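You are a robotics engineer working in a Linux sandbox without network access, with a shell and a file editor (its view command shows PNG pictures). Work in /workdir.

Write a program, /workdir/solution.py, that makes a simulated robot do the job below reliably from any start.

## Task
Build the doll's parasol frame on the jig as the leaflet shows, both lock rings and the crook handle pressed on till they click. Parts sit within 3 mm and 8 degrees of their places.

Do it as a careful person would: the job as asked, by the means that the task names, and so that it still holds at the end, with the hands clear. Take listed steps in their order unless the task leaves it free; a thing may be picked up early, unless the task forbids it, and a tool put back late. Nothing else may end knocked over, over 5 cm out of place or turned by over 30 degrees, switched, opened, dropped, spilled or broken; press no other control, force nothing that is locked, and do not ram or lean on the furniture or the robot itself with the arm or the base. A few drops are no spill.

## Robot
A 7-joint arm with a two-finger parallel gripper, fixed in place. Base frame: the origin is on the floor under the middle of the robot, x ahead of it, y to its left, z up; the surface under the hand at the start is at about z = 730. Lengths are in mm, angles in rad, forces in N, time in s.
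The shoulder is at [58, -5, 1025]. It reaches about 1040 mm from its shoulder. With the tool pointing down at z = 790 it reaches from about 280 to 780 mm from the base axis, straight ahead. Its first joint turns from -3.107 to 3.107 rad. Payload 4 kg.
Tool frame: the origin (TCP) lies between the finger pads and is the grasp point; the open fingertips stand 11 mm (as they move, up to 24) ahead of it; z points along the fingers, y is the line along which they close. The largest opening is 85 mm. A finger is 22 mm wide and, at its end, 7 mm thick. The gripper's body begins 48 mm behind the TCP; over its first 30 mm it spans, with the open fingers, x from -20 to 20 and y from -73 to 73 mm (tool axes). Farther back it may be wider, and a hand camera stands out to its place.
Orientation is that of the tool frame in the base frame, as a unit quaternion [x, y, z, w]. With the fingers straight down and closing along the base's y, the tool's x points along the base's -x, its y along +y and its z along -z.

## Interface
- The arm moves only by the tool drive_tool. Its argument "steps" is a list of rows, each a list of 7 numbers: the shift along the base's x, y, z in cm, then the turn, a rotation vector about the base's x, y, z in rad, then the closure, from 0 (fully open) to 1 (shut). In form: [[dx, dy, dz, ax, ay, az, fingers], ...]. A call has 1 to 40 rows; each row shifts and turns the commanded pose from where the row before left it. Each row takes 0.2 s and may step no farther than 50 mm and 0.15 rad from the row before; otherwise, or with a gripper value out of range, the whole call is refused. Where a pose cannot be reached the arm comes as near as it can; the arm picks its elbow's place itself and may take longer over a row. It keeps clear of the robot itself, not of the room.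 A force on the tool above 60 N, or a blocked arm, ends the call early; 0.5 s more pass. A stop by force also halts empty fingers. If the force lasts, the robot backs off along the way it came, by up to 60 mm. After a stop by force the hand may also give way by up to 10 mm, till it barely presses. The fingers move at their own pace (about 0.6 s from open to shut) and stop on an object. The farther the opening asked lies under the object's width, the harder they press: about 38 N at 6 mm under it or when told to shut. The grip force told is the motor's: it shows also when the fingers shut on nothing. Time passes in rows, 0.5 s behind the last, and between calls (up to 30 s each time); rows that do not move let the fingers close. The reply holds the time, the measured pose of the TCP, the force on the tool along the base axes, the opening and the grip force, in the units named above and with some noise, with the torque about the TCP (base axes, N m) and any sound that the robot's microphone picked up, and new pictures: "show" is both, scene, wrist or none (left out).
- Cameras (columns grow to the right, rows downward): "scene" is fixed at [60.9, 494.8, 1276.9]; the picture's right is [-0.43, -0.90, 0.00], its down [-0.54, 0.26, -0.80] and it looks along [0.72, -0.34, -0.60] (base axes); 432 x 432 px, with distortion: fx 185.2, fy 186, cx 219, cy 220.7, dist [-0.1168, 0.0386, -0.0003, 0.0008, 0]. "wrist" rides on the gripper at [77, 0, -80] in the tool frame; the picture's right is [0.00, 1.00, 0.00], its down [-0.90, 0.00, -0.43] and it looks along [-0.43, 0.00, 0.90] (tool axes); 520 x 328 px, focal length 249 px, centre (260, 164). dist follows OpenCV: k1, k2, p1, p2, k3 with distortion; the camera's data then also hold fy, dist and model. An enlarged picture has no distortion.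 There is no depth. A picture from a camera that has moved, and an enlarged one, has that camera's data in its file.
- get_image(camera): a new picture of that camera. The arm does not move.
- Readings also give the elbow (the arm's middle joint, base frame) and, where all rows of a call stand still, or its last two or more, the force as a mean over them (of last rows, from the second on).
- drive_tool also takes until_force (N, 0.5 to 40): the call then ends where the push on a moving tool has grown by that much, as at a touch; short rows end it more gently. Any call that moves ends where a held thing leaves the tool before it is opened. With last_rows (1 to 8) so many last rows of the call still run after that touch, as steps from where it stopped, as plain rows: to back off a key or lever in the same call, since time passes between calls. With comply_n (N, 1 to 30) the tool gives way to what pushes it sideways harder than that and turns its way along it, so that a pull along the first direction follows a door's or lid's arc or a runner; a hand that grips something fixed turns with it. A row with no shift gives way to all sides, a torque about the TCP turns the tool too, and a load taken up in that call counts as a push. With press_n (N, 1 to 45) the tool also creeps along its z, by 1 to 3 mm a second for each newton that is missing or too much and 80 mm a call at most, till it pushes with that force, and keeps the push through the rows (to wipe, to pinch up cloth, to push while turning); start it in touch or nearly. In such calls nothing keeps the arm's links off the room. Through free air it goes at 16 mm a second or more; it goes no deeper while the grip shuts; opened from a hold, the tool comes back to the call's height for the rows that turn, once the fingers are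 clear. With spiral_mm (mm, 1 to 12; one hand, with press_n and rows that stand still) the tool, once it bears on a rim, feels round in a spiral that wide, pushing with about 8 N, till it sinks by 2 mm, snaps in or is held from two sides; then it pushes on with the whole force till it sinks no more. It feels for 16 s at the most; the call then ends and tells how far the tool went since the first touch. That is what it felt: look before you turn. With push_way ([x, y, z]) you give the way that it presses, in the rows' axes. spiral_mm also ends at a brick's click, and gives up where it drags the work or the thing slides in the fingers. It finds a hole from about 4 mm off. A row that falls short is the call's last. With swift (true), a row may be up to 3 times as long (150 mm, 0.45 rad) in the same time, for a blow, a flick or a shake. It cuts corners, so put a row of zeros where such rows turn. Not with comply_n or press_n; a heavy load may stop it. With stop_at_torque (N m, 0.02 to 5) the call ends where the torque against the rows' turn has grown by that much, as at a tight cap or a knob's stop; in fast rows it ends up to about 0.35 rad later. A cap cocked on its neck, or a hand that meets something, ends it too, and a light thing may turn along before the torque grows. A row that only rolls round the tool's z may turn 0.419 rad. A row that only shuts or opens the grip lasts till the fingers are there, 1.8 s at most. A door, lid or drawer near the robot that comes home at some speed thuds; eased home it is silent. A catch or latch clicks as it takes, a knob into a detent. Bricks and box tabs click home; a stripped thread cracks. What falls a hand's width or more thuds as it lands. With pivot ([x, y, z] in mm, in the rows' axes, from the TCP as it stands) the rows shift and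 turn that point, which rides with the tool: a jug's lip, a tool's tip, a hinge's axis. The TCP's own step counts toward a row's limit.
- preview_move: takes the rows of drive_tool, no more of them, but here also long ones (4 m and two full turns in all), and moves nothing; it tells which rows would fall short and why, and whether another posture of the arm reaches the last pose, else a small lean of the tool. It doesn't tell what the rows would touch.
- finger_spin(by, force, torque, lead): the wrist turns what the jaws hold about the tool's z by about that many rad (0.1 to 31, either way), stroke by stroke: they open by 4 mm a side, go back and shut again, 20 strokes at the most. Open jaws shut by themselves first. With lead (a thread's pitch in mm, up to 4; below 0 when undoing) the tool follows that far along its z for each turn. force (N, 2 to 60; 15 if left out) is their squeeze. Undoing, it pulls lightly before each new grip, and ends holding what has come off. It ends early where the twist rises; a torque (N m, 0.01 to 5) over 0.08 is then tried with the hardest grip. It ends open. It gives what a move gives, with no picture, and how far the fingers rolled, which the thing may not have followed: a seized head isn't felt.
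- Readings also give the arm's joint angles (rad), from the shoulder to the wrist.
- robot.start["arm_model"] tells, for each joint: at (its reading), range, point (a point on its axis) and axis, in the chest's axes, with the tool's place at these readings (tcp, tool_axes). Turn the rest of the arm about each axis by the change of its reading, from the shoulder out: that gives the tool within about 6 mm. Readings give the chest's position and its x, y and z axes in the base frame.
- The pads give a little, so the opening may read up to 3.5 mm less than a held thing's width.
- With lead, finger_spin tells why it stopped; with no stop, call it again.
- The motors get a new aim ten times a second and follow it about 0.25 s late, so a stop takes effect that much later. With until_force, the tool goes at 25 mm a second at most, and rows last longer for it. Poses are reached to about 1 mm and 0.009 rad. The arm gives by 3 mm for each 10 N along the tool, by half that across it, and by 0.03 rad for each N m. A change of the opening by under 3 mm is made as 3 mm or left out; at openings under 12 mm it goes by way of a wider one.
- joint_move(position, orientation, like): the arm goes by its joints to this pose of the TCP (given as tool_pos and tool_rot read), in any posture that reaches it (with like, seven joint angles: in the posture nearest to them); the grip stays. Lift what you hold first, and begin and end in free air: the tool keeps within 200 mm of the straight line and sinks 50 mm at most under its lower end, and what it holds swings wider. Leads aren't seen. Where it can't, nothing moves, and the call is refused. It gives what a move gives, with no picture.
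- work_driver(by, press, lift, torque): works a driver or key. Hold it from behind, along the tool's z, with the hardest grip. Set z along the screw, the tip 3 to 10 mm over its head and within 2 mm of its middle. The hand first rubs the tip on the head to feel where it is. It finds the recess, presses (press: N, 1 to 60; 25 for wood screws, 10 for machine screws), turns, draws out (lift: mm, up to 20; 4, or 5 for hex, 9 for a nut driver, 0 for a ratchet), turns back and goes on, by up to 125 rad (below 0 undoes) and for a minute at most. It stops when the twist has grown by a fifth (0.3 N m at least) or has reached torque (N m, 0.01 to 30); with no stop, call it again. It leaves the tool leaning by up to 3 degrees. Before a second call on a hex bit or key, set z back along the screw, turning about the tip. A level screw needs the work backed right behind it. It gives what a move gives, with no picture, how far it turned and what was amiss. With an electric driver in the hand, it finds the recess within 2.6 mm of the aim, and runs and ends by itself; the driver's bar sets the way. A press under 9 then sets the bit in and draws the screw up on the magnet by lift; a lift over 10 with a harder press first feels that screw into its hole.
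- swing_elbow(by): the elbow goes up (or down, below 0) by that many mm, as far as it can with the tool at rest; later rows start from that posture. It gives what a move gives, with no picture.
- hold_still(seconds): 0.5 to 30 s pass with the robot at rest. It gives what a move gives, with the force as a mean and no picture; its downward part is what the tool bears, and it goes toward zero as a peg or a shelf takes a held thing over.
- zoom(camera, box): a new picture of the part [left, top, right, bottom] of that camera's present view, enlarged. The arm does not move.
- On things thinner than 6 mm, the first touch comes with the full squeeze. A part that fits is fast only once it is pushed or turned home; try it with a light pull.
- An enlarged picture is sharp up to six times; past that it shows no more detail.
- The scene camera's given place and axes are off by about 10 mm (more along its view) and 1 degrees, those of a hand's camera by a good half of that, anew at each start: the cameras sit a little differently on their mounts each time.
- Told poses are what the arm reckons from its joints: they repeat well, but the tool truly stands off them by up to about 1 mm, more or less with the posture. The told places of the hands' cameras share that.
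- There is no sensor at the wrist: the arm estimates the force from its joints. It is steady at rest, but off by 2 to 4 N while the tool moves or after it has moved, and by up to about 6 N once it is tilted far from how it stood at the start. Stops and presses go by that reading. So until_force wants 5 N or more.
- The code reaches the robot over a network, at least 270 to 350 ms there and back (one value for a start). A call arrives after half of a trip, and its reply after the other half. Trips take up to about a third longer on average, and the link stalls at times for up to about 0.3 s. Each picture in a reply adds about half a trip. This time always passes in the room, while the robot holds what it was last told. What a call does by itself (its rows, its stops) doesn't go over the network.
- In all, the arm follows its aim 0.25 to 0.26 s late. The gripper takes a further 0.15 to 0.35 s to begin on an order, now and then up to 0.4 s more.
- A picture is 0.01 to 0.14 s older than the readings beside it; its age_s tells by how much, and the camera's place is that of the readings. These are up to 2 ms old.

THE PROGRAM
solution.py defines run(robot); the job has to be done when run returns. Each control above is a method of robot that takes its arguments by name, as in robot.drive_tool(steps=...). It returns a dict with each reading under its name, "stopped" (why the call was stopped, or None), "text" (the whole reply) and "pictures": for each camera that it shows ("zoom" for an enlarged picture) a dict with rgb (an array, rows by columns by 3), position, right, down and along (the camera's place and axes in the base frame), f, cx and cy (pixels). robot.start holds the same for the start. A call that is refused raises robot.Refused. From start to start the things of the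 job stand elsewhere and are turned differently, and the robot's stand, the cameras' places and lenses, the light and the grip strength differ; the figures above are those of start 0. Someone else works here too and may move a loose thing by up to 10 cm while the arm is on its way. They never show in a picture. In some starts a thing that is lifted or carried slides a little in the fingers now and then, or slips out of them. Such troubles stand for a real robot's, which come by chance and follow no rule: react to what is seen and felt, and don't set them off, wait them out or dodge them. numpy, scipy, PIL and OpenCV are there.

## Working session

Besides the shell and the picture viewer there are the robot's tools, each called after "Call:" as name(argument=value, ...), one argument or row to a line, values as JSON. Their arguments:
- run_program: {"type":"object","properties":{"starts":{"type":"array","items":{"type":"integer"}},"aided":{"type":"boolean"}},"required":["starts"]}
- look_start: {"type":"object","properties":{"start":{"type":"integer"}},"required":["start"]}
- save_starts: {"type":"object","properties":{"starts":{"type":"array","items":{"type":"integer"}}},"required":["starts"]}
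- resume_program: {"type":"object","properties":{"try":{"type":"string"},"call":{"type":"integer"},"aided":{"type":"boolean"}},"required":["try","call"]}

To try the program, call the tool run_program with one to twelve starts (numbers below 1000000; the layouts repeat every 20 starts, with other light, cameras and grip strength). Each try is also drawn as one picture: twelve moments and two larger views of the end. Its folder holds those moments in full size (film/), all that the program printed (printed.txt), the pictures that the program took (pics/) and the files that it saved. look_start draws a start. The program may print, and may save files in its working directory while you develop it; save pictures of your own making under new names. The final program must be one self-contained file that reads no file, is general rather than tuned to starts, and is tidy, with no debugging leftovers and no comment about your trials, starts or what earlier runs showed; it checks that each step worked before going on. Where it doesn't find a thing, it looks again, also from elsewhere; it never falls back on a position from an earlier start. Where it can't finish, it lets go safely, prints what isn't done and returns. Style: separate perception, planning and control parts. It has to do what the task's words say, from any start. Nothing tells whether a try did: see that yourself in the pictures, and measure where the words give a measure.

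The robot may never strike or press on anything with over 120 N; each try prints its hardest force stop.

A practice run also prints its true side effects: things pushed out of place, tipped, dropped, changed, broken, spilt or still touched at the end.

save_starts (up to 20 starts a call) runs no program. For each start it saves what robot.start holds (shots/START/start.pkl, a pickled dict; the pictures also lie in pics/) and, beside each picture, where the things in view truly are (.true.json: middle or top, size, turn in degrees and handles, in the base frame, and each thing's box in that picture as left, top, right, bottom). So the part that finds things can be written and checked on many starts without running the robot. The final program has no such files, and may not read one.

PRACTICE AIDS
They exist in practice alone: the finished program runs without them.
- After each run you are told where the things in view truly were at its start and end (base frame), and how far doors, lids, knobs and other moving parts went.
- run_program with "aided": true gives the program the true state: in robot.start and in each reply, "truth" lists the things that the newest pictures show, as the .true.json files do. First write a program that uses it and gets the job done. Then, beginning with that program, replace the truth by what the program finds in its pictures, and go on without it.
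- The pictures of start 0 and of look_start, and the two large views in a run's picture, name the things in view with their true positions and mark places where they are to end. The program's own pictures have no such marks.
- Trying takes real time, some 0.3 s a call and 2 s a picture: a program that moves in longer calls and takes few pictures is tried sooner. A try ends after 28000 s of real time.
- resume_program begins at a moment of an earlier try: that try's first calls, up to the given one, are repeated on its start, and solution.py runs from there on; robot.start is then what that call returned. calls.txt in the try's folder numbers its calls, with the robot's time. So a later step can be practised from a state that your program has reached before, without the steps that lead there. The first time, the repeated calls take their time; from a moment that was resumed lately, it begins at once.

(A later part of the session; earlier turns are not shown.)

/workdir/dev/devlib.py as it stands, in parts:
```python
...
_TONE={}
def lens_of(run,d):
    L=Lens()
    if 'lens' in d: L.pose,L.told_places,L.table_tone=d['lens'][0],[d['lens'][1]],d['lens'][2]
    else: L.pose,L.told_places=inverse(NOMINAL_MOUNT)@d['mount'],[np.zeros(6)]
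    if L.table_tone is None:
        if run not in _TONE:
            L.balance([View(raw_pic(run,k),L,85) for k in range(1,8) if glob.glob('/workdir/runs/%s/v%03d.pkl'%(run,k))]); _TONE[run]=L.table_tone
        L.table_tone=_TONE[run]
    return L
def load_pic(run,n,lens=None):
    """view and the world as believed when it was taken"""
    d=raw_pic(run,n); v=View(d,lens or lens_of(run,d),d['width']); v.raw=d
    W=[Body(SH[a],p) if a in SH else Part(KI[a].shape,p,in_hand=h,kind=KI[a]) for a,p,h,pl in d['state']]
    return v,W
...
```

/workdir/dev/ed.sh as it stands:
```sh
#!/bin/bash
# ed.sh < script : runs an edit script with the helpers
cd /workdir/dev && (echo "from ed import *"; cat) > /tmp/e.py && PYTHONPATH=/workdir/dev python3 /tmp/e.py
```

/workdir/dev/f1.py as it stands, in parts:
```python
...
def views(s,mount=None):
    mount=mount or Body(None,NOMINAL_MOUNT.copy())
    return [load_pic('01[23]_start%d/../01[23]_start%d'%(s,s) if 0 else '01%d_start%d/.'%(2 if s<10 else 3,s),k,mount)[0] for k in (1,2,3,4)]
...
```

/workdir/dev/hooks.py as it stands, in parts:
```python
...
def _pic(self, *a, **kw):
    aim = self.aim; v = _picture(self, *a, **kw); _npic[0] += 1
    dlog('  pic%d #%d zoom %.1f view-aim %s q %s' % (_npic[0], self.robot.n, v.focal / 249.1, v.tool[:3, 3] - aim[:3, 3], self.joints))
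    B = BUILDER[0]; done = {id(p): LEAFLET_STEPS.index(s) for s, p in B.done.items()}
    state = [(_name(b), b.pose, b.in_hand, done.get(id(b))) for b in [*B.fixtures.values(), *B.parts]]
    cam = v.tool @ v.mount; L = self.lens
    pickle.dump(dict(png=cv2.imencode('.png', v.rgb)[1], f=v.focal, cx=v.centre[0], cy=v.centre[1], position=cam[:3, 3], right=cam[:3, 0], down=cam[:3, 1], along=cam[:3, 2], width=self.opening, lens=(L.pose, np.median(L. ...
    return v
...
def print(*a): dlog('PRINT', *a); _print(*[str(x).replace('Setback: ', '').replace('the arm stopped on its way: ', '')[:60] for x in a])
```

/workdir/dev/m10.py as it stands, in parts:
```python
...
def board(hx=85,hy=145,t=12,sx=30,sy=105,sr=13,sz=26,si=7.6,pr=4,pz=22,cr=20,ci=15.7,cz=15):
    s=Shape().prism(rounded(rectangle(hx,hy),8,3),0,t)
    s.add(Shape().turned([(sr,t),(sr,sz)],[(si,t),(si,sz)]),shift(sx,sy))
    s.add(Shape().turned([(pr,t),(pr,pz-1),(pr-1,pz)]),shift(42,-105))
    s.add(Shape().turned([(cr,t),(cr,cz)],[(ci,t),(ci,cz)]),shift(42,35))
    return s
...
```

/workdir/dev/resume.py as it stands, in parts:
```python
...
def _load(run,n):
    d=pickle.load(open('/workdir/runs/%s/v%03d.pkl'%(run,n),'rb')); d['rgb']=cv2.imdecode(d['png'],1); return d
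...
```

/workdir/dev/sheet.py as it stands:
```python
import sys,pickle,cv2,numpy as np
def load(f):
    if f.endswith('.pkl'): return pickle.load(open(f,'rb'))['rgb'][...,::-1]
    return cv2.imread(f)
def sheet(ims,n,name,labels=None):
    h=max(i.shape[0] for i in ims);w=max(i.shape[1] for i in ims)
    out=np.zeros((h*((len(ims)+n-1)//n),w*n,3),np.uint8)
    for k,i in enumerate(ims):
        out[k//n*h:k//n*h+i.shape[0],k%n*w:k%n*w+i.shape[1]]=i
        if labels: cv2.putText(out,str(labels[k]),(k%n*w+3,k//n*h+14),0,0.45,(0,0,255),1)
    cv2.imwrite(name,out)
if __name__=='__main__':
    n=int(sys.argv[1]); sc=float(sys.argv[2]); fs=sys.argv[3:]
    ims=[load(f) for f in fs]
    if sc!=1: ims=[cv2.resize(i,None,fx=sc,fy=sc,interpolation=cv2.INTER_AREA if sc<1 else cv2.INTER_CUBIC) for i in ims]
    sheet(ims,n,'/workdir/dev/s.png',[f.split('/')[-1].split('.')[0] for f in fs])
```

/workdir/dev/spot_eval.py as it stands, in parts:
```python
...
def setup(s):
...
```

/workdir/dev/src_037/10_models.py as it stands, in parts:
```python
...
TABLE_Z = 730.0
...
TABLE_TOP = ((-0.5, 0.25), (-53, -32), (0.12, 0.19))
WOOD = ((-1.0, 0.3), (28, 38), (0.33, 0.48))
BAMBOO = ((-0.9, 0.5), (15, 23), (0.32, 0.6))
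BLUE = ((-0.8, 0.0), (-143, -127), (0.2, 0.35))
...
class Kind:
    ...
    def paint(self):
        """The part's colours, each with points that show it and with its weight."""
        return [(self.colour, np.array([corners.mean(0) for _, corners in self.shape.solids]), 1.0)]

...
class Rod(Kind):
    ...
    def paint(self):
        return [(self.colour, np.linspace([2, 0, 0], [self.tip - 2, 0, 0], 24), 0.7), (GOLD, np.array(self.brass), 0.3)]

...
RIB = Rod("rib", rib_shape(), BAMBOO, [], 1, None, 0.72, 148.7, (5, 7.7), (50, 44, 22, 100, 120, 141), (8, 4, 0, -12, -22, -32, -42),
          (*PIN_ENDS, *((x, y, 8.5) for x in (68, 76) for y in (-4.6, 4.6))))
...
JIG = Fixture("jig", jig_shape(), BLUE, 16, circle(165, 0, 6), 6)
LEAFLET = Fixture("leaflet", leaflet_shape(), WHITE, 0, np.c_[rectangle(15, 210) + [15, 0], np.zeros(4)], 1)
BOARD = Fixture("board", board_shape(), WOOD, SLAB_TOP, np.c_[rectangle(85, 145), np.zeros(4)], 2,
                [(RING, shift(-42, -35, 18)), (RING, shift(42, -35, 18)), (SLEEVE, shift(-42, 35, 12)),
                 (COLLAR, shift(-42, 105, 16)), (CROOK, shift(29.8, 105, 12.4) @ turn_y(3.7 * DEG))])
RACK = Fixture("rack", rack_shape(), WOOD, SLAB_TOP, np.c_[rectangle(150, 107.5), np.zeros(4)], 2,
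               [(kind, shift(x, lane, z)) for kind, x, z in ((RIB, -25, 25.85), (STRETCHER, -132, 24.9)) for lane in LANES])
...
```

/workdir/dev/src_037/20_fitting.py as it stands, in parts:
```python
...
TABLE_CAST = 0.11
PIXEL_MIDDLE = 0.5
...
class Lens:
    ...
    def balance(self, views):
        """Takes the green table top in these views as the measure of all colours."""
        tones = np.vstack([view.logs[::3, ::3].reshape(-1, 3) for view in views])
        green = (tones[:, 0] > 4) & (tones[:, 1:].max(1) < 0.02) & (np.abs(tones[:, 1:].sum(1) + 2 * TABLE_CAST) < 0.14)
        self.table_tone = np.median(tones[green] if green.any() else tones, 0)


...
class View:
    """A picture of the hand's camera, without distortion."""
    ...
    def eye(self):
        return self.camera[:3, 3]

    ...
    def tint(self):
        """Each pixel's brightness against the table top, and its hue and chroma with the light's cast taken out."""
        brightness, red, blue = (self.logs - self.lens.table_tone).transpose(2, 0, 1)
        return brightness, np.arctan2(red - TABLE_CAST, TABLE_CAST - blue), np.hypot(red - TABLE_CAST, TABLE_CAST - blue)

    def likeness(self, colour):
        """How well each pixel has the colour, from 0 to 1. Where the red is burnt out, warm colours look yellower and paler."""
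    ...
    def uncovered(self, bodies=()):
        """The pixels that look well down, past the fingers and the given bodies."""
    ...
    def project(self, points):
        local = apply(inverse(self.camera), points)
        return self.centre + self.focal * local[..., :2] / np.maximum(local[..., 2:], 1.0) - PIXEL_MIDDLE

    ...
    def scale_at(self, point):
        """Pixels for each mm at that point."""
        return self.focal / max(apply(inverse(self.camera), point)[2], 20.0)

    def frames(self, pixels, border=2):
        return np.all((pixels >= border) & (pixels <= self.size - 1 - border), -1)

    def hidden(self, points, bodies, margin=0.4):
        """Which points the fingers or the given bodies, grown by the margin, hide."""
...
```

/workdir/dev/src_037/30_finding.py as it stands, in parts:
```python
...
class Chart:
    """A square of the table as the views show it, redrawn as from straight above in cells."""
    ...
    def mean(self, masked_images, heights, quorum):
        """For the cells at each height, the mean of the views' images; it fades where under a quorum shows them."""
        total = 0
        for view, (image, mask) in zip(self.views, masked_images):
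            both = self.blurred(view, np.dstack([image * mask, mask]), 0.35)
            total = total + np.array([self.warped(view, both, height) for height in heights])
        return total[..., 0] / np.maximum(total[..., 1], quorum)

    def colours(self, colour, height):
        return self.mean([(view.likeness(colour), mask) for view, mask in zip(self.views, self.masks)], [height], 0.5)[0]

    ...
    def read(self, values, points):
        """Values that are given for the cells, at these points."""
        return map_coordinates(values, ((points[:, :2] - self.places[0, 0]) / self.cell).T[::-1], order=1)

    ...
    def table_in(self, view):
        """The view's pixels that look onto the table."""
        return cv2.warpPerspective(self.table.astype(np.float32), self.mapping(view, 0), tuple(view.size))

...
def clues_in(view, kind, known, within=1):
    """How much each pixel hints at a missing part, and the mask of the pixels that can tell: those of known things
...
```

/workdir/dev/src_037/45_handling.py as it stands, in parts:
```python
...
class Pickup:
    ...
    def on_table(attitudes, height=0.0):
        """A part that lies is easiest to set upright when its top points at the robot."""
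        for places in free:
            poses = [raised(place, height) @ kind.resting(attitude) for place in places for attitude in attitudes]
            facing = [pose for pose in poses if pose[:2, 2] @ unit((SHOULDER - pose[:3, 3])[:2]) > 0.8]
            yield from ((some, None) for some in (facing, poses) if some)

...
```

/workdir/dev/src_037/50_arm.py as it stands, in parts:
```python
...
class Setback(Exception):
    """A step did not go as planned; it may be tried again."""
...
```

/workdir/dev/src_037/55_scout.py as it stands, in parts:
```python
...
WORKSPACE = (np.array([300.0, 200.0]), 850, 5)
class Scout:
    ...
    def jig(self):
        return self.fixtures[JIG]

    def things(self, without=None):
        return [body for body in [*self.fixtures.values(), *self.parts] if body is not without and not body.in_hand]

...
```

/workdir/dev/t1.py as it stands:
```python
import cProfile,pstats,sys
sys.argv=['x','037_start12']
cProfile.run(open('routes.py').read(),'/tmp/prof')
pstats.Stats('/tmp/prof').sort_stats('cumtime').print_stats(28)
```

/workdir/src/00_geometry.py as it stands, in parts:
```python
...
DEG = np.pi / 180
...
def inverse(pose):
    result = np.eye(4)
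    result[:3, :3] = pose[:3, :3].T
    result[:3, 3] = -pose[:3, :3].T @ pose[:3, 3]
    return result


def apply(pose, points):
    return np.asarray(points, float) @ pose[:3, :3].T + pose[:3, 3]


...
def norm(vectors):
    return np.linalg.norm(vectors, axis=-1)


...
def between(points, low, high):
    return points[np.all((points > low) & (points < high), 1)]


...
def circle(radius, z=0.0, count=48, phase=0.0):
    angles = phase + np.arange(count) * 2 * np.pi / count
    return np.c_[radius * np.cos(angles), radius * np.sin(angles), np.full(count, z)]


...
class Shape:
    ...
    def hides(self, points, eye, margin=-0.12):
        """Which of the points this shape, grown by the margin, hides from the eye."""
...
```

```bash
cd /workdir/dev; cat > t2.py <<'E'
from devlib import *
rows=[]
for r in sorted(glob.glob('/workdir/runs/027_*')+glob.glob('/workdir/runs/032_*')+glob.glob('/workdir/runs/037_*')):
    run=r.split('/')[-1]
    try: v,W=load_pic(run,16)
    except Exception: continue
    rack=[b for b in W if b.shape is RACK.shape][0]; ribs=[b for b in W if getattr(b,'kind',None) is RIB]
    P=apply(rack.pose,[(x,y,12) for x in np.linspace(-145,145,40) for y in np.linspace(-104,104,40)])
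    Q=np.vstack([apply(b.pose,[(x,0,3.85) for x in np.r_[10:55:3,90:140:3]]) for b in ribs if b.pose[2,3]<760 and norm(b.pose[:2,3]-rack.pose[:2,3])<150])
    out=[[],[]]
    for k in range(1,15):
        u=load_pic(run,k,v.lens)[0]
        for o,pts,others in ((out[0],P,W),(out[1],Q,[])):
            px=u.project(pts); ok=u.frames(px)&~u.hidden(pts,[b for b in others if b is not rack],3)&~rack.shape.hides(apply(inverse(rack.pose),pts),apply(inverse(rack.pose),u.eye),-0.1)
            if o is out[1] and u.scale_at(pts[0])<0.7: continue
            i=tuple(np.round(px[ok]).astype(int).T[::-1]); o.append(np.c_[u.tint[0][i],u.tint[1][i]/DEG,u.tint[2][i],u.rgb[...,0][i]>248,u.likeness(BAMBOO)[i],u.likeness(WOOD)[i]])
    a,b=[np.vstack(o) if o else np.zeros((1,6)) for o in out]
    print(run[4:].ljust(9),'wood',np.percentile(a[:,1],[10,50,90]).round(),np.median(a[:,[0,2]],0),'burnt %.2f bam %.2f wood %.2f'%tuple(a[:,3:].mean(0)),'| rib',np.percentile(b[:,1],[10,50,90]).round(),np.median(b[:,[0,2]],0),'burnt %.2f bam %.2f'%tuple(b[:,3:5].mean(0)),flush=True)
E
python3 t2.py 2>&1 | tail -40
```

```text
start0    wood [29. 32. 35.] [-0.23  0.41] burnt 0.00 bam 0.01 wood 0.98 | rib [19. 22. 23.] [0.22 0.35] burnt 0.13 bam 0.99
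start10   wood [28. 31. 35.] [-0.23  0.42] burnt 0.00 bam 0.02 wood 0.96 | rib [17. 20. 22.] [0.19 0.35] burnt 0.00 bam 0.93
start12   wood [26. 30. 34.] [-0.17  0.41] burnt 0.00 bam 0.07 wood 0.91 | rib [17. 19. 21.] [0.24 0.38] burnt 0.00 bam 1.00
start18   wood [28. 32. 35.] [-0.28  0.38] burnt 0.00 bam 0.03 wood 0.98 | rib [17. 19. 21.] [0.11 0.36] burnt 0.00 bam 0.95
start3    wood [29. 31. 35.] [-0.16  0.39] burnt 0.00 bam 0.02 wood 0.97 | rib [14. 20. 22.] [0.28 0.35] burnt 0.30 bam 1.00
start7    wood [29. 33. 36.] [-0.25  0.41] burnt 0.00 bam 0.01 wood 0.96 | rib [20. 21. 23.] [0.14 0.35] burnt 0.00 bam 0.93
start101  wood [30. 33. 36.] [-0.17  0.41] burnt 0.00 bam 0.00 wood 0.99 | rib [21. 22. 23.] [0.25 0.36] burnt 0.00 bam 0.97
start102  wood [28. 31. 34.] [-0.22  0.41] burnt 0.00 bam 0.01 wood 0.97 | rib [11. 19. 21.] [0.19 0.36] burnt 0.45 bam 1.00
start104  wood [29. 31. 34.] [-0.24  0.41] burnt 0.00 bam 0.01 wood 0.99 | rib [17. 20. 22.] [0.15 0.35] burnt 0.10 bam 1.00
start105  wood [29. 32. 35.] [-0.27  0.4 ] burnt 0.00 bam 0.01 wood 0.98 | rib [20. 21. 23.] [0.14 0.35] burnt 0.18 bam 0.99
start106  wood [27. 31. 36.] [-0.13  0.43] burnt 0.09 bam 0.08 wood 0.93 | rib [ 0.  8. 19.] [0.27 0.32] burnt 0.73 bam 0.97
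start108  wood [28. 30. 34.] [-0.17  0.4 ] burnt 0.01 bam 0.02 wood 0.97 | rib [-3. 11. 20.] [0.28 0.33] burnt 0.92 bam 1.00
start109  wood [29. 33. 37.] [-0.26  0.41] burnt 0.00 bam 0.01 wood 0.98 | rib [21. 22. 24.] [0.17 0.36] burnt 0.00 bam 0.94
start111  wood [28. 31. 35.] [-0.25  0.41] burnt 0.00 bam 0.02 wood 0.98 | rib [14. 19. 20.] [0.17 0.36] burnt 0.00 bam 0.93
start113  wood [29. 32. 36.] [-0.17  0.41] burnt 0.00 bam 0.01 wood 0.98 | rib [21. 23. 25.] [0.26 0.36] burnt 0.00 bam 0.89
start114  wood [28. 31. 34.] [-0.16  0.41] burnt 0.00 bam 0.02 wood 0.98 | rib [13. 20. 22.] [0.29 0.34] burnt 0.34 bam 0.94
start115  wood [28. 32. 36.] [-0.22  0.41] burnt 0.00 bam 0.01 wood 0.97 | rib [18. 21. 23.] [0.21 0.35] burnt 0.00 bam 0.93
start117  wood [29. 33. 36.] [-0.2  0.4] burnt 0.00 bam 0.01 wood 0.96 | rib [21. 23. 24.] [0.22 0.35] burnt 0.00 bam 0.93
start120  wood [30. 33. 37.] [-0.18  0.41] burnt 0.00 bam 0.00 wood 0.98 | rib [21. 23. 25.] [0.29 0.35] burnt 0.00 bam 0.89
start123  wood [29. 31. 35.] [-0.19  0.4 ] burnt 0.00 bam 0.01 wood 0.99 | rib [15. 21. 22.] [0.23 0.37] burnt 0.26 bam 1.00
start126  wood [27. 30. 34.] [-0.24  0.41] burnt 0.02 bam 0.04 wood 0.95 | rib [11. 18. 21.] [0.14 0.34] burnt 0.17 bam 0.97
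start127  wood [28. 31. 34.] [-0.22  0.4 ] burnt 0.00 bam 0.01 wood 0.98 | rib [16. 19. 21.] [0.17 0.35] burnt 0.00 bam 0.90
start128  wood [25. 28. 32.] [-0.26  0.38] burnt 0.00 bam 0.15 wood 0.85 | rib [-9.  7. 15.] [0.21 0.3 ] burnt 0.86 bam 0.96
start130  wood [25. 28. 33.] [-0.2   0.38] burnt 0.00 bam 0.15 wood 0.81 | rib [-11.   6.  15.] [0.24 0.3 ] burnt 0.97 bam 1.00
start132  wood [30. 35. 39.] [-0.22  0.4 ] burnt 0.00 bam 0.00 wood 0.96 | rib [20. 23. 24.] [0.18 0.37] burnt 0.00 bam 0.92
start133  wood [28. 30. 34.] [-0.17  0.4 ] burnt 0.00 bam 0.02 wood 0.98 | rib [12. 19. 21.] [0.26 0.34] burnt 0.27 bam 1.00
start134  wood [29. 33. 38.] [-0.24  0.44] burnt 0.00 bam 0.01 wood 0.91 | rib [14. 20. 23.] [0.24 0.36] burnt 0.00 bam 0.91
start136  wood [28. 31. 35.] [-0.25  0.4 ] burnt 0.00 bam 0.01 wood 0.99 | rib [18. 20. 22.] [0.16 0.37] burnt 0.11 bam 0.99
start138  wood [28. 31. 34.] [-0.23  0.4 ] burnt 0.01 bam 0.02 wood 0.97 | rib [ 5. 10. 21.] [0.19 0.34] burnt 0.89 bam 0.95
start139  wood [27. 29. 33.] [-0.2   0.38] burnt 0.00 bam 0.08 wood 0.92 | rib [12. 17. 19.] [0.26 0.34] burnt 0.00 bam 0.87
```

```bash
cd /workdir/dev; cat > t2.py <<'E'
from spot_eval import *
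ims=[]
for s in C[:2]:
    kind,W,big,chart,near,c,yaw=setup(s)
    known=[b for b in W if isinstance(b,Part) or b.shape is LEAFLET.shape]
    for v in chart.views[:3] if near is not None else chart.views[2:5]:
        h,m=clues_in(v,kind,known,big.table_in(v))
        ims+=[v.rgb[...,::-1],np.dstack([h*m,h*m,h*m+0.3*(1-m)]).clip(0,1)*255]
ims=[i.astype(np.uint8) for i in ims]
cv2.imwrite('s.png',np.vstack([np.hstack(ims[k:k+4]) for k in (0,4,8)]))
E
python3 t2.py 128
```

```text
(no output)
```

View /workdir/dev/s.png

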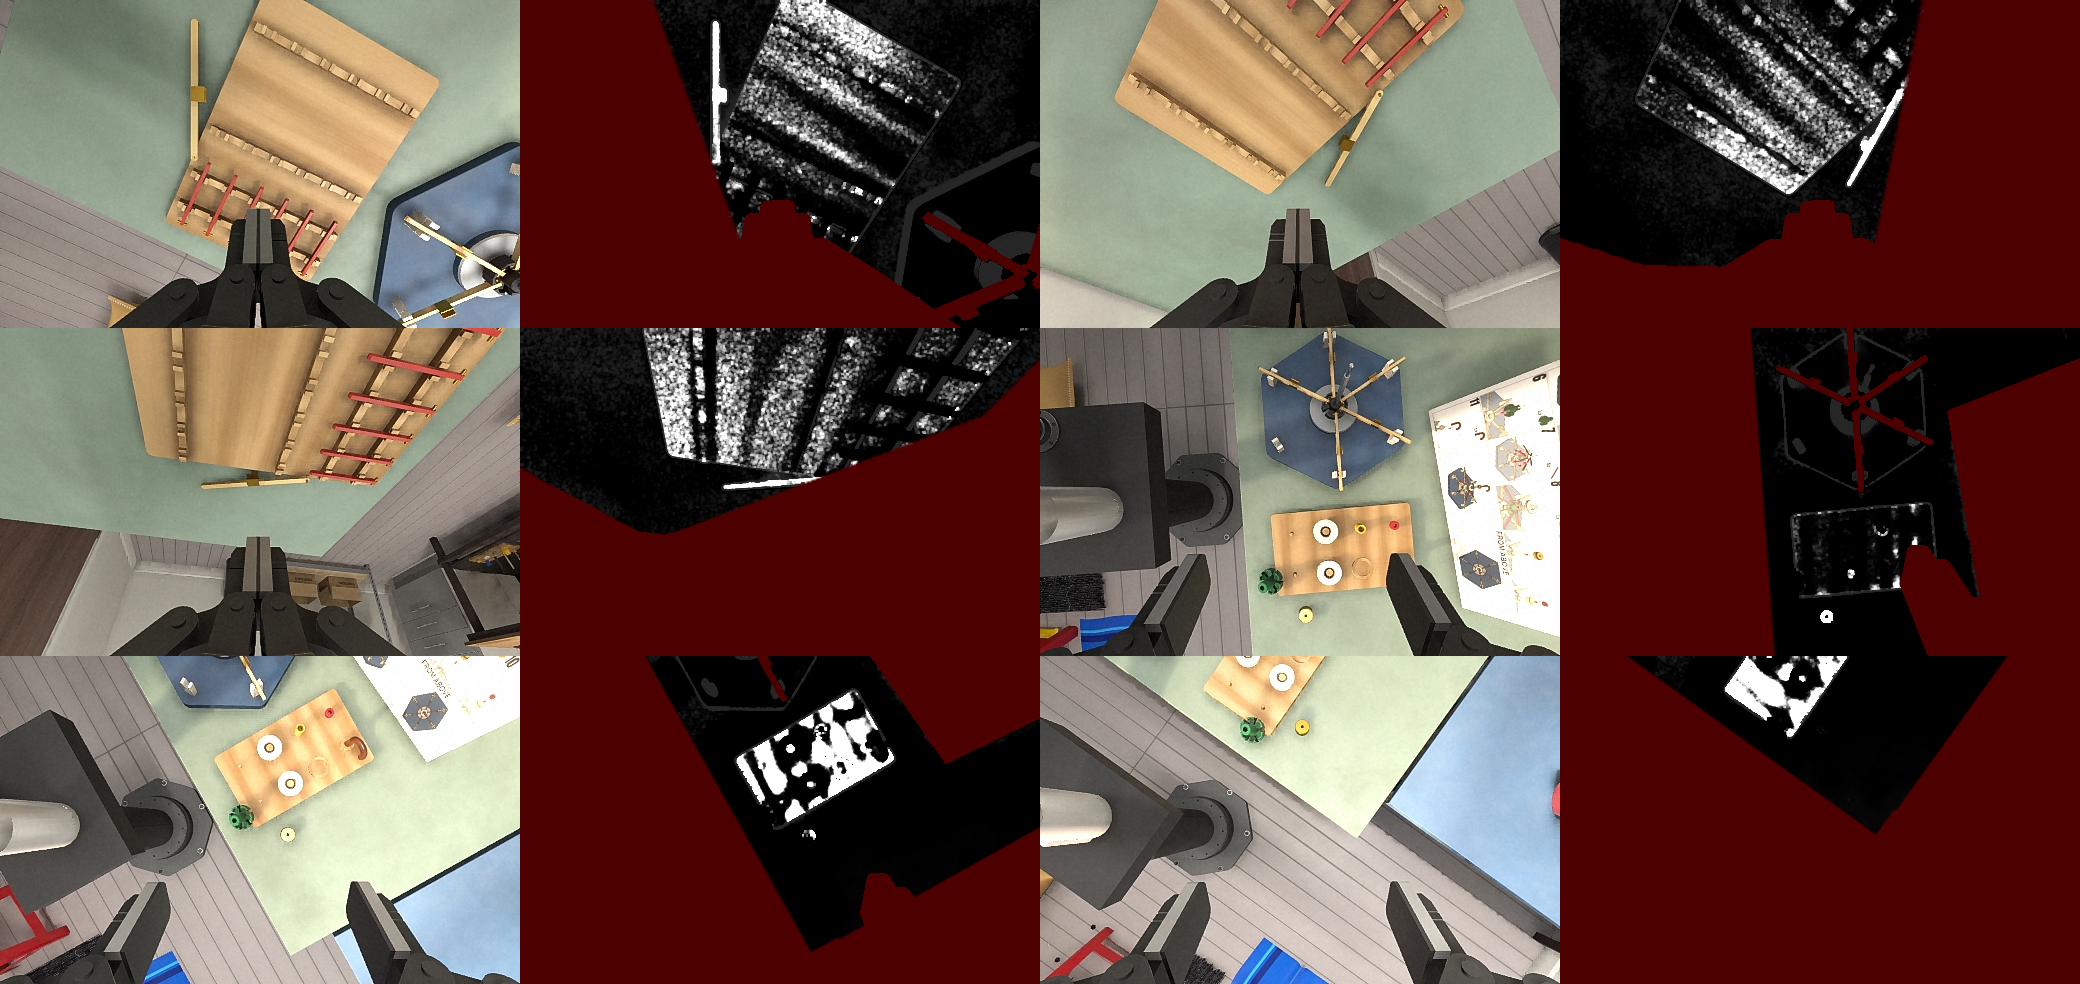

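```bash
cd /workdir/dev; cat > t2.py <<'E'
from devlib import *
ims=[]
for run in ('037_start128','037_start130','037_start123','032_start108','037_start139','037_start120'):
    v,W=load_pic(run,16); V=[load_pic(run,k,v.lens)[0] for k in range(1,8)]
    ch=Chart(V,*WORKSPACE)
    im=np.dstack([ch.mean([(u.rgb[...,c].astype(np.float32),m) for u,m in zip(V,ch.masks)],[0],0.5)[0] for c in (2,1,0)]).astype(np.uint8)
    t=ch.colours(TABLE_TOP,0)
    im2=np.dstack([t*255]*3).astype(np.uint8)
    for i in (im,im2):
        cs,_=cv2.findContours(ch.table,cv2.RETR_EXTERNAL,cv2.CHAIN_APPROX_SIMPLE); cv2.drawContours(i,cs,-1,(0,0,255),1)
    ims+=[im,im2]
cv2.imwrite('s.png',np.vstack([np.hstack(ims[k:k+4]) for k in (0,4,8)]))
E
python3 t2.py; grep -n "pic[0-9] " ../runs/037_start128/log.txt | cut -c1-60; grep -n "drive_tool\|joint_move" ../runs/037_start128/log.txt | head -12 | cut -c1-120
```

```text
3:  pic1 #2 zoom 1.0 view-aim [ 0.21 -0.96 -0.41] q [ 1.64  
5:  pic2 #4 zoom 1.0 view-aim [ 0.55  0.3  -0.54] q [ 1.22  
7:  pic3 #6 zoom 1.0 view-aim [ 0.34 -0.53 -0.64] q [ 0.8   
9:  pic4 #8 zoom 1.0 view-aim [0.49 0.52 0.05] q [ 0.41  0.4
11:  pic5 #10 zoom 1.0 view-aim [-0.07 -0.1  -0.22] q [ 0.01
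13:  pic6 #12 zoom 1.0 view-aim [-0.29  0.33 -0.57] q [-0.4 
15:  pic7 #14 zoom 1.0 view-aim [0.03 0.17 0.18] q [-0.83  0
19:  pic8 #16 zoom 1.0 view-aim [ 0.03 -0.18 -0.04] q [ 0.57
21:  pic9 #18 zoom 1.2 view-aim [ 0.42 -0.31 -0.39] q [ 0.4 
2:  #1 3.7s drive_tool14 up71  pos [-166.6  513.  1149.5] F [ 1.1  1.9 -0.6] w 85.2  
4:  #3 6.7s drive_tool7 up0  pos [  66.5  536.3 1148.8] F [-0.1  0.   0.5] w 85.2  
6:  #5 9.6s drive_tool7 up0  pos [ 286.5  457.3 1149.1] F [-1.2  0.3  0.3] w 85.2  
8:  #7 12.5s drive_tool7 up0  pos [ 452.8  294.2 1150. ] F [-1.1  0.  -0.4] w 85.2  
10:  #9 15.5s drive_tool7 up-0  pos [ 533.9   74.  1149.7] F [-0.1 -1.  -0.5] w 85.2  
12:  #11 18.3s drive_tool7 up0  pos [ 515.4 -158.5 1150. ] F [ 0.5  1.4 -1.7] w 85.2  
14:  #13 21.2s drive_tool7 up0  pos [ 400.5 -362.  1150.2] F [0.2 1.1 0.5] w 85.2  
18:  #15 31.4s drive_tool23 up-4  pos [548.1 147.9 956. ] F [-0.3 -1.  -0.4] w 85.2  
20:  #17 34.9s drive_tool10 up81  pos [ 583.2  137.4 1037.3] F [-0.5 -0.1 -0.3] w 85.2  
22:  #19 39.4s drive_tool14 up-3  pos [556.3 170.8 949.6] F [1.6 0.4 0.7] w 85.2  
24:  #21 43.3s drive_tool12 up5  pos [539.2 191.9 954.6] F [1.8 2.5 0.2] w 85.2  
29:  #23 49.1s drive_tool18 up15  pos [ 539.4 -118.7  969.8] F [-0.2  1.1 -0.4] w 85.2  
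```

View /workdir/dev/s.png

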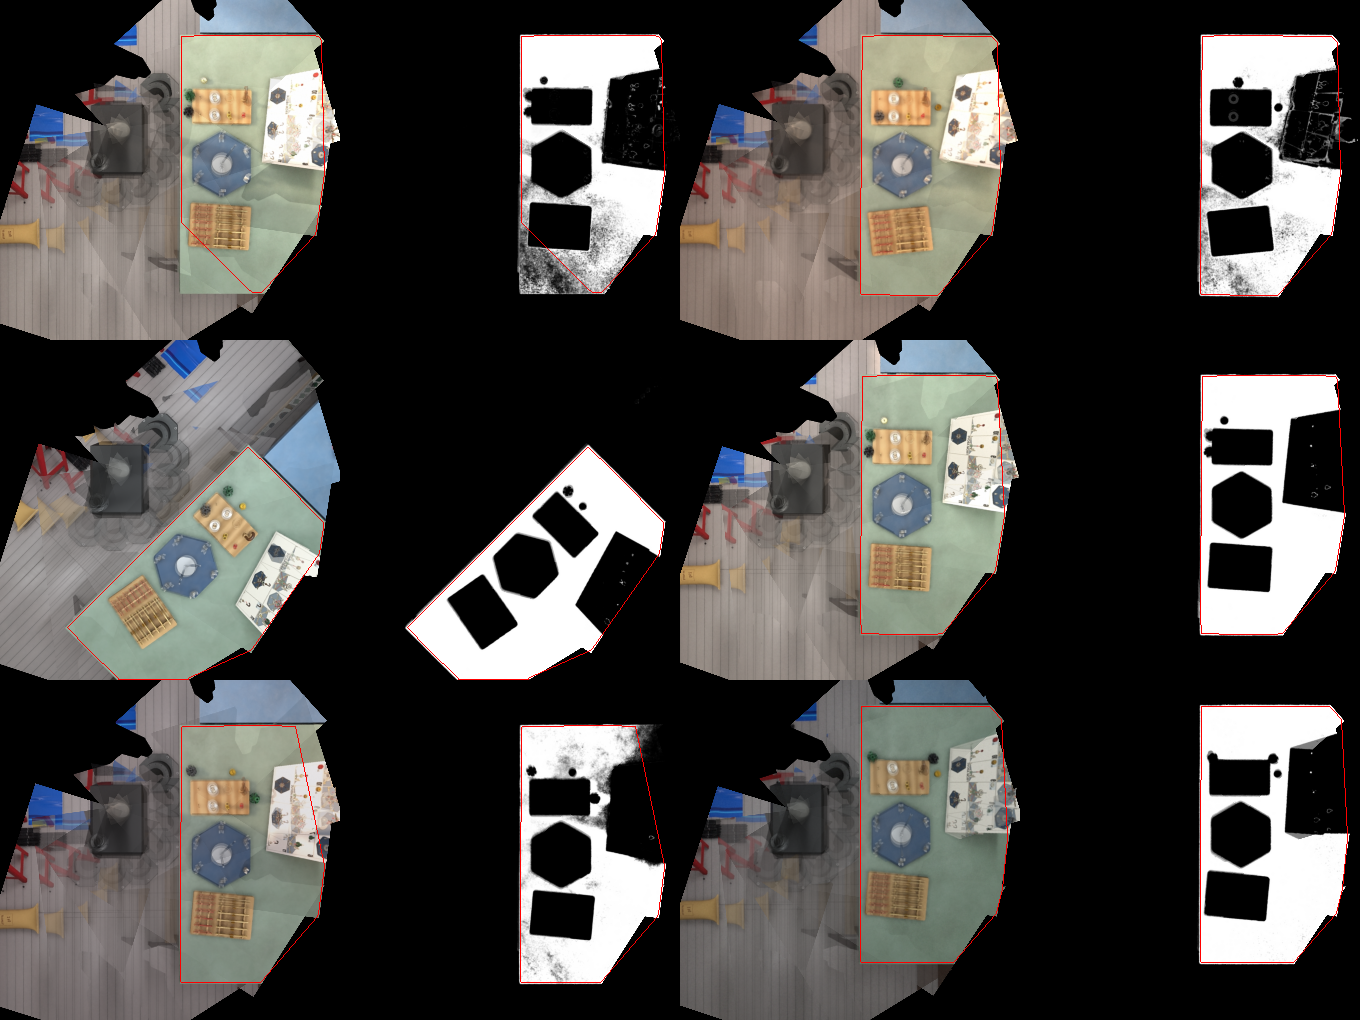

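```bash
cd /workdir; cat dev/resume.py dev/r1.py; grep -n "table_tone" -r dev/*.py | cut -c1-140
```

```text
# ---------------- dev resume ----------------
import glob
_SH={f.name:f for f in FIXTURES}
_KI={k.name.replace(' ',''):k for k in KIT}
def _load(run,n):
    d=pickle.load(open('/workdir/runs/%s/v%03d.pkl'%(run,n),'rb')); d['rgb']=cv2.imdecode(d['png'],1); return d
def restore(robot,run,n,charts=11):
    d=_load(run,n)
    if 'wrist' not in robot.start.get('pictures',{}):
        robot.start.setdefault('pictures',{}).update(robot.get_image(camera='wrist')['pictures'])
    if 'tool_pos' not in robot.start or 'joint angles' not in robot.start:
        robot.start.update({k:v for k,v in robot.hold_still(seconds=0.5).items() if k!='pictures'})
    B=Builder(Arm(robot)); L=B.arm.lens; L.pose,L.told_places,L.table_tone=d['lens'][0],[d['lens'][1]]*15,d['lens'][2]
    B.arm.asked_opening=d['asked']
    if d['grip']: B.grip=Grip(d['grip'][0],d['grip'][1],0,d['grip'][2]); B.dithers=iter(DITHER)
    for a,p,h,pl in d['state']:
        if a in _SH: B.fixtures[_SH[a]]=Body(_SH[a].shape,p)
        else:
            B.parts.append(Part(_KI[a].shape,p,in_hand=h,kind=_KI[a]))
            if pl is not None: B.done[LEAFLET_STEPS[pl]]=B.parts[-1]
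    B.chart=Chart([View(_load(run,k),L,85) for k in range(1,charts+1)],*WORKSPACE)
    B.survey=lambda:None
    return B


def run(robot):
    t=robot.start.get('time',0)
    try:
        if t>1000:
            B=restore(robot,'032_start114',116)
            for _ in range(3): B.persist(B.advance)
        else:
            B=restore(robot,'032_start108',24)
            B.arm.gripping=True; B.arm.asked_opening=0
            B.recover(); B.persist(B.advance)
    except Impasse as e: print(e)
    B.stand_clear(); print([s.kind.name for s in B.left][:3])
dev/devlib.py:29:    if 'lens' in d: L.pose,L.told_places,L.table_tone=d['lens'][0],[d['lens'][1]],d['lens'][2]
dev/devlib.py:31:    if L.table_tone is None:
dev/devlib.py:33:            L.balance([View(raw_pic(run,k),L,85) for k in range(1,8) if glob.glob('/workdir/runs/%s/v%03d.pkl'%(run,k))]); 
dev/devlib.py:34:        L.table_tone=_TONE[run]
dev/hooks.py:93:    pickle.dump(dict(png=cv2.imencode('.png', v.rgb)[1], f=v.focal, cx=v.centre[0], cy=v.centre[1], position=cam[:3, 3], rig
dev/resume.py:15:    B=Builder(Arm(robot)); L=B.arm.lens; L.pose,L.told_places,L.table_tone=d['lens'][0],[d['lens'][1]]*15,d['lens'][2]
```

```bash
cd /workdir; dev/ed.sh <<'E'
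sub(P,'''    """The hand's camera: its told place on the tool, how it truly stands off that, and the table's tone in it."""''',
'''    """The hand's camera: its told place on the tool, how it truly stands off that, and the table's tones in it."""''')
sub(P,"        self.table_tone = None\n","        self.table_places = self.table_tones = None\n")
between(P,"    def balance(self","def told_camera",'''    def balance(self, views):
        """Takes the green table top in these views as the measure of all colours."""
        samples = [(view.on_table(pixel_grid(view.size, 40)), cv2.resize(view.logs, (40, 40), interpolation=cv2.INTER_AREA))
                   for view in views]
        places, tones = (np.reshape(values, (-1, 3)) for values in zip(*samples))
        brightness, warmth, pinkness = tones[:, 0], tones[:, 1] - tones[:, 2], tones[:, 1] + tones[:, 2] + 2 * TABLE_CAST
        green = (brightness > 4) & (tones[:, 1:].max(1) < 0.02) & (np.abs(pinkness) < 0.14)
        if not green.any():
            raise Setback("the table isn't to be seen")
        green = np.all([np.abs(values - np.median(values[green])) < most
                        for values, most in ((brightness, 0.6), (warmth, 0.18), (pinkness, 0.08))], 0)
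        self.table_places, self.table_tones = places[green], tones[green]

    def tones_at(self, places):
        """The table top's tones round these places; the light's strength and cast differ from place to place."""
        weights = (cdist(places, self.table_places, "sqeuclidean") + 150 ** 2) ** -3
        return weights @ self.table_tones / weights.sum(1, keepdims=True)


def pixel_grid(size, count):
    """The middles of a picture's tiles, so many each way."""
    return np.dstack(np.meshgrid(*((np.arange(count) + 0.5) * length / count - PIXEL_MIDDLE for length in size)))


''')
sub(P,'''        brightness, red, blue = (self.logs - self.lens.table_tone).transpose(2, 0, 1)
''','''        tones = self.lens.tones_at(self.on_table(pixel_grid(self.size, 12)).reshape(-1, 3)).reshape(12, 12, 3)
        brightness, red, blue = (self.logs - cv2.resize(tones.astype(np.float32), tuple(self.size))).transpose(2, 0, 1)
''')
sub(P,'''        grid = np.dstack(np.meshgrid(*(np.linspace(0, size, 12) for size in self.size)))
        mask = (cv2.resize(self.rays(grid)[..., 2], tuple(self.size)) < -0.3).astype(np.uint8)
''','''        mask = (cv2.resize(self.rays(pixel_grid(self.size, 24))[..., 2], tuple(self.size)) < -0.3).astype(np.uint8)
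''')
sub(P,'''    def scale_at(self''','''    def on_table(self, pixels):
        """Where the pixels' rays meet the table's plane, or a far point if they don't."""
        rays = self.rays(pixels)
        return self.eye + rays * (self.eye[2] - TABLE_Z) / np.maximum(-rays[..., 2:], 0.1)

    def scale_at(self''')
E
python3 - <<'E'
import re
p='/workdir/dev/devlib.py'; s=open(p).read()
s=s.replace("L.pose,L.told_places,L.table_tone=d['lens'][0],[d['lens'][1]],d['lens'][2]","L.pose,L.told_places=d['lens'][0],[d['lens'][1]]")
s=s.replace("    if L.table_tone is None:\n","    if True:\n").replace("_TONE[run]=L.table_tone","_TONE[run]=L.table_places,L.table_tones").replace("L.table_tone=_TONE[run]","L.table_places,L.table_tones=_TONE[run]")
open(p,'w').write(s)
p='/workdir/dev/hooks.py'; s=open(p).read()
s=s.replace("np.median(L.told_places, 0), L.table_tone)","np.median(L.told_places, 0), None)")
open(p,'w').write(s)
p='/workdir/dev/resume.py'; s=open(p).read()
s=s.replace("L.pose,L.told_places,L.table_tone=d['lens'][0],[d['lens'][1]]*15,d['lens'][2]","L.pose,L.told_places=d['lens'][0],[d['lens'][1]]*15; L.balance([View(_load(run,k),L,85) for k in range(1,8)])")
open(p,'w').write(s)
E
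cd dev; python3 t2.py
```

```text
(no output)
```

View /workdir/dev/s.png

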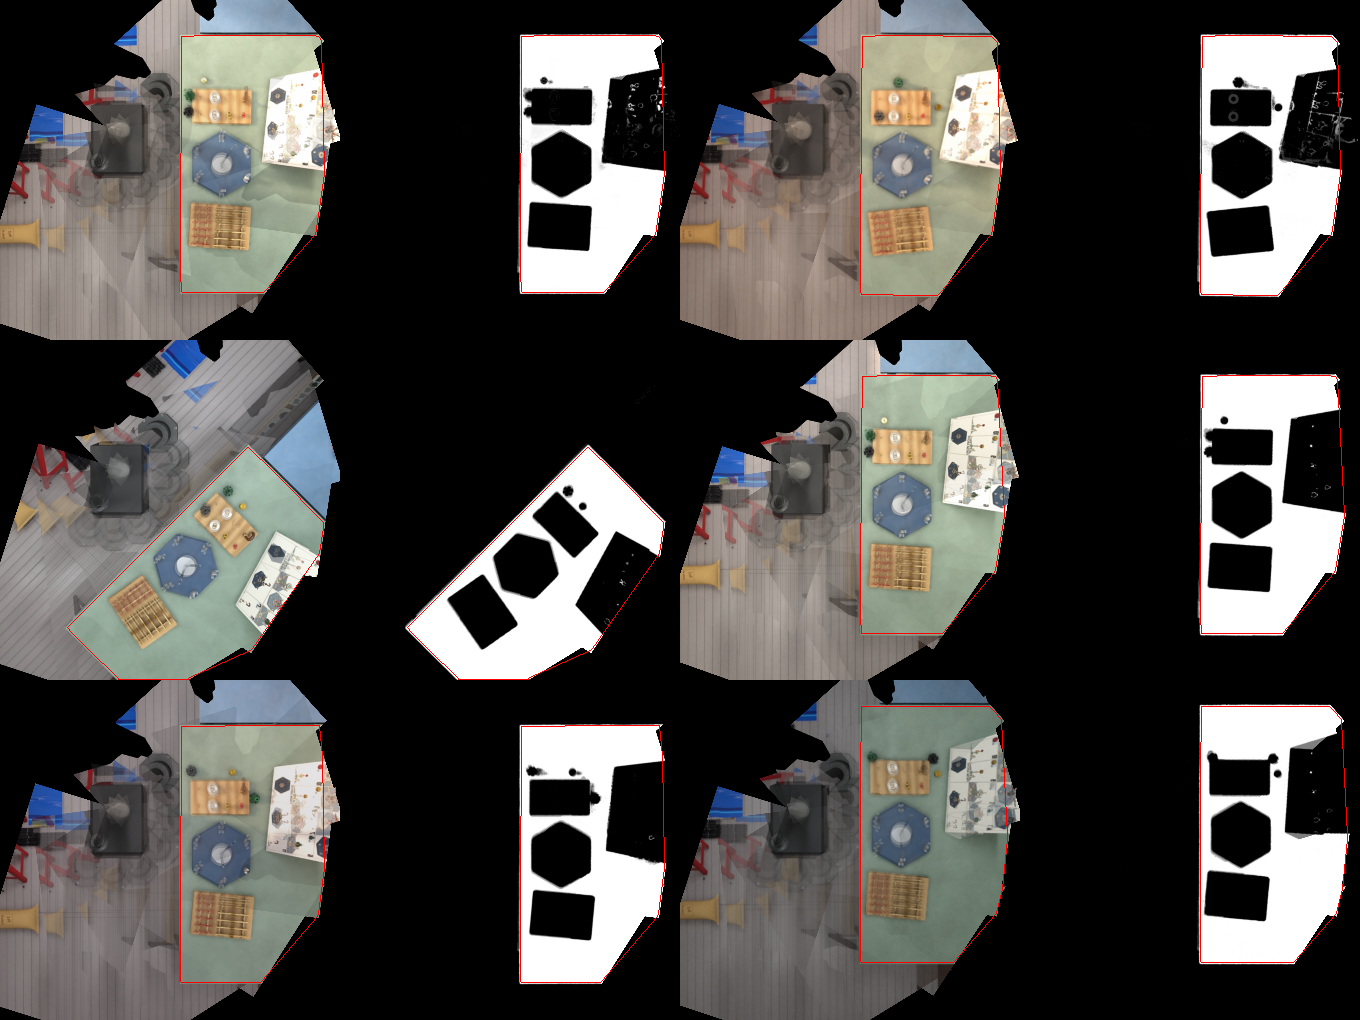

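```bash
cd /workdir/dev; cat > colours.py <<'E'
from devlib import *
import collections
A=collections.defaultdict(list)
for r in sorted(glob.glob('/workdir/runs/027_*')+glob.glob('/workdir/runs/032_*')+glob.glob('/workdir/runs/037_*')):
    run=r.split('/')[-1]
    try: v,W=load_pic(run,23)
    except Exception: continue
    rack=[b for b in W if b.shape is RACK.shape][0]; jig=[b for b in W if b.shape is JIG.shape][0]; board=[b for b in W if b.shape is BOARD.shape][0]
    T={'rackwood':(apply(rack.pose,[(x,y,12) for x in np.linspace(-145,145,30) for y in np.linspace(-104,104,30)]),WOOD,rack),
       'boardwood':(apply(board.pose,[(x,y,12) for x in np.linspace(-80,80,20) for y in np.linspace(-140,140,30)]),WOOD,board),
       'jig':(apply(jig.pose,np.vstack([circle(r,16,30) for r in (70,90,110)])),BLUE,jig)}
    for b in W:
        if isinstance(b,Part) and not b.in_hand and b.kind.name not in T: T[b.kind.name]=(apply(b.pose,b.kind.paint[0][1]),b.kind.colour,None)
    out=collections.defaultdict(list)
    for k in range(1,22):
        u=load_pic(run,k,v.lens)[0]
        for name,(pts,col,own) in T.items():
            px=u.project(pts); ok=u.frames(px)&~u.hidden(pts,[b for b in W if b is not own and not b.in_hand] if own else [],3 if own else 0.4)
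            if own: ok&=~own.shape.hides(apply(inverse(own.pose),pts),apply(inverse(own.pose),u.eye),-0.1)
            elif u.scale_at(pts[0])<0.7: continue
            i=tuple(np.round(px[ok]).astype(int).T[::-1]); out[name].append(np.c_[u.tint[0][i],u.tint[1][i]/DEG,u.tint[2][i],u.likeness(col)[i],u.likeness(BAMBOO)[i]])
    for name,o in out.items():
        o=np.vstack(o)
        if len(o): A[name].append(np.r_[np.median(o[:,:3],0),o[:,3:].mean(0)])
for name,a in A.items():
    a=np.array(a); print(name.ljust(13),*['%s %s'%(n,np.percentile(a[:,k],[0,50,100]).round(2 if k!=1 else 0)) for k,n in enumerate(('br','hue','chr','like','bam'))])
E
python3 colours.py; cd ..; dev/ed.sh <<'E'
sub(F,'''    with its colour can't. Its brass, or any odd colour, counts only off all known things; thin seams don't count."""''',
'''    with its colour can't. Its brass, or any odd colour, counts only off all known things. Thin seams don't count,
    nor do patches that are too broad for a rod."""''')
sub(F,'''    hints = np.minimum(view.likeness(kind.colour) + slight * view.uncovered(known), 1.15)
''','''    hints = np.minimum(view.likeness(kind.colour) + slight * view.uncovered(known), 1.15)
    if isinstance(kind, Rod):
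        window = 2 * round(18 * view.focal / (view.eye[2] - TABLE_Z)) + 1
        hints = np.maximum(hints - cv2.medianBlur(np.uint8(200 * hints), window) / np.float32(200), 0)
''')
E
cd dev; python3 spot_eval.py rib
```

```text
rackwood      br [-0.21 -0.14 -0.11] hue [28. 31. 34.] chr [0.39 0.4  0.42] like [0.83 0.97 0.99] bam [0.   0.02 0.13]
boardwood     br [-0.04  0.02  0.09] hue [26. 28. 30.] chr [0.36 0.39 0.4 ] like [0.76 0.96 0.99] bam [0.02 0.08 0.47]
jig           br [-0.35 -0.31 -0.2 ] hue [-135. -133. -131.] chr [0.26 0.27 0.29] like [0.99 1.   1.  ] bam [0. 0. 0.]
lock ring     br [0.31 0.45 0.59] hue [-123.  -12.   25.] chr [0.02 0.06 0.14] like [0.06 0.99 1.  ] bam [0. 0. 0.]
sleeve        br [-0.64 -0.44  0.08] hue [ 5. 12. 13.] chr [0.66 1.04 1.31] like [0.79 0.98 1.  ] bam [0.   0.   0.47]
collar        br [-0.62 -0.45 -0.25] hue [89. 90. 91.] chr [0.87 1.02 1.09] like [0.83 0.91 1.  ] bam [0. 0. 0.]
crook handle  br [-1.6  -0.68 -0.04] hue [31. 52. 58.] chr [0.22 0.4  0.86] like [0.   0.57 1.  ] bam [0. 0. 0.]
notch         br [-1.19 -0.87 -0.64] hue [-142. -100.   25.] chr [0.02 0.03 0.07] like [0.63 0.83 0.95] bam [0. 0. 0.]
runner        br [-0.93 -0.64 -0.45] hue [-60. -58. -56.] chr [0.42 0.54 0.7 ] like [0.59 0.89 0.99] bam [0. 0. 0.]
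tip cup       br [-0.86 -0.62 -0.28] hue [ 9. 12. 13.] chr [0.93 1.07 1.15] like [0.56 0.84 0.91] bam [0.   0.   0.17]
rib           br [0.19 0.34 0.47] hue [-6. 16. 22.] chr [0.21 0.29 0.41] like [0.21 0.74 1.  ] bam [0.21 0.74 1.  ]
stretcher     br [-0.66 -0.26  0.11] hue [76. 82. 85.] chr [0.46 0.67 0.84] like [0.16 0.83 1.  ] bam [0. 0. 0.]
021_start3 37 3 rib [171. 727. 757.] rank 0 0.227* 0.095 0.057 0.035 0.033 bar 2 cpu 0.8
021_start3 45 3 rib [462. 499. 778.] rank 0 0.186* 0.155 0.126 0.102 0.099 bar 2 cpu 1.0
022_start10 33 3 rib [589. 473. 760.] rank 0 0.214* 0.049 0.030 0.022 0.017 bar 1 cpu 0.9
023_start0 43 3 rib [551.  31. 778.] rank 0 0.192* 0.126 0.095 0.088 0.079 bar 4 cpu 0.8
023_start0 61 3 rib [484. 211. 759.] rank 1 0.207 0.199* 0.189 0.089 0.080 bar 2 cpu 0.9
023_start15 36 3 rib [152. 698. 762.] rank 0 0.226* 0.040 0.029 0.028* 0.025 bar 1 cpu 0.9
023_start3 35 3 rib [223. 715. 764.] rank 0 0.207* 0.197* 0.045 0.043 0.035 bar 2 cpu 0.8
027_start10 44 3 rib [503. 421. 763.] rank 0 0.184* 0.125 0.027* 0.027 0.026 bar 2 cpu 0.7
032_start102 40 3 rib [610. 408. 747.] rank 0 0.345* 0.035 0.029 0.027 0.022 bar 5 cpu 0.8
032_start117 37 3 rib [247. 598. 738.] rank 0 0.221* 0.086 0.034 0.034 0.030 bar 1 cpu 1.1
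037_start120 42 3 rib [547. 518. 752.] rank 0 0.302* 0.045 0.033 0.032 0.021 bar 4 cpu 0.7
037_start128 42 3 rib [552. 608. 741.] rank 0 0.314* 0.055 0.045 0.036 0.035 bar 3 cpu 0.7
037_start128 49 5 rib [552. 608. 741.] rank 0 0.199* 0.132 0.127 0.114 0.110 bar 2 cpu 1.6
037_start128 59 3 rib [552. 608. 741.] rank 0 0.321* 0.033 0.031 0.030 0.029 bar 5 cpu 0.8
037_start128 68 4 rib [552. 608. 741.] rank 0 0.161* 0.133 0.124 0.102 0.101 bar 24 cpu 1.1
037_start128 78 3 rib [552. 608. 741.] rank 0 0.322* 0.038 0.032 0.031 0.024 bar 6 cpu 0.7
037_start128 86 4 rib [552. 608. 741.] rank 2 0.178 0.177 0.166* 0.115 0.110 bar 16 cpu 1.2
037_start133 27 3 rib [574. 391. 760.] rank 0 0.237* 0.066 0.039 0.038 0.034 bar 1 cpu 0.7
```

```bash
cd /workdir/dev; sed 's/^import collections/import collections\nLens.tones_at=lambda s,p: np.tile(np.median(s.table_tones,0),(len(p),1))/' colours.py > t1.py; python3 t1.py; python3 spot_eval.py stretcher | awk '{print $1,$2,$3,$(NF-11),$(NF-10),$(NF-9),$(NF-8),$(NF-7),$(NF-6),$(NF-5),$(NF-3),$(NF-2)}' | grep -v "rank 0"
```

```text
rackwood      br [-0.29 -0.22 -0.14] hue [27. 31. 35.] chr [0.37 0.41 0.44] like [0.73 0.97 0.99] bam [0.   0.02 0.23]
boardwood     br [-0.07  0.03  0.12] hue [27. 30. 32.] chr [0.37 0.39 0.41] like [0.83 0.99 1.  ] bam [0.   0.02 0.4 ]
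jig           br [-0.42 -0.33 -0.26] hue [-137. -135. -133.] chr [0.27 0.28 0.3 ] like [0.99 1.   1.  ] bam [0. 0. 0.]
lock ring     br [0.3  0.46 0.58] hue [-143.   -2.   52.] chr [0.03 0.05 0.12] like [0.16 1.   1.  ] bam [0. 0. 0.]
sleeve        br [-0.64 -0.45  0.08] hue [ 6. 12. 13.] chr [0.67 1.04 1.31] like [0.81 0.97 1.  ] bam [0.   0.   0.44]
collar        br [-0.65 -0.47 -0.27] hue [88. 89. 90.] chr [0.88 1.03 1.11] like [0.83 0.91 1.  ] bam [0. 0. 0.]
crook handle  br [-1.53 -0.66 -0.01] hue [32. 53. 60.] chr [0.22 0.42 0.87] like [0.   0.56 1.  ] bam [0. 0. 0.]
notch         br [-1.18 -0.87 -0.66] hue [-143.   -9.  124.] chr [0.01 0.03 0.08] like [0.62 0.82 0.95] bam [0. 0. 0.]
runner        br [-0.9  -0.62 -0.43] hue [-59. -57. -55.] chr [0.42 0.53 0.68] like [0.61 0.88 0.99] bam [0. 0. 0.]
tip cup       br [-0.84 -0.57 -0.3 ] hue [10. 12. 13.] chr [0.93 1.08 1.16] like [0.56 0.84 0.91] bam [0.   0.   0.17]
rib           br [0.15 0.27 0.37] hue [-10.  17.  23.] chr [0.2  0.29 0.42] like [0.27 0.77 1.  ] bam [0.27 0.77 1.  ]
stretcher     br [-0.69 -0.3   0.03] hue [76. 82. 85.] chr [0.44 0.68 0.86] like [0.13 0.85 1.  ] bam [0. 0. 0.]
025_start8 109 5 [585. 156. 785.] rank -- 0.074 0.037 0.033 0.032
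025_start8 159 3 [458. 386. 755.] rank -- 0.104 0.042 0.039 0.039
025_start8 167 5 [458. 386. 755.] rank -- 0.088 0.039 0.031 0.031
```

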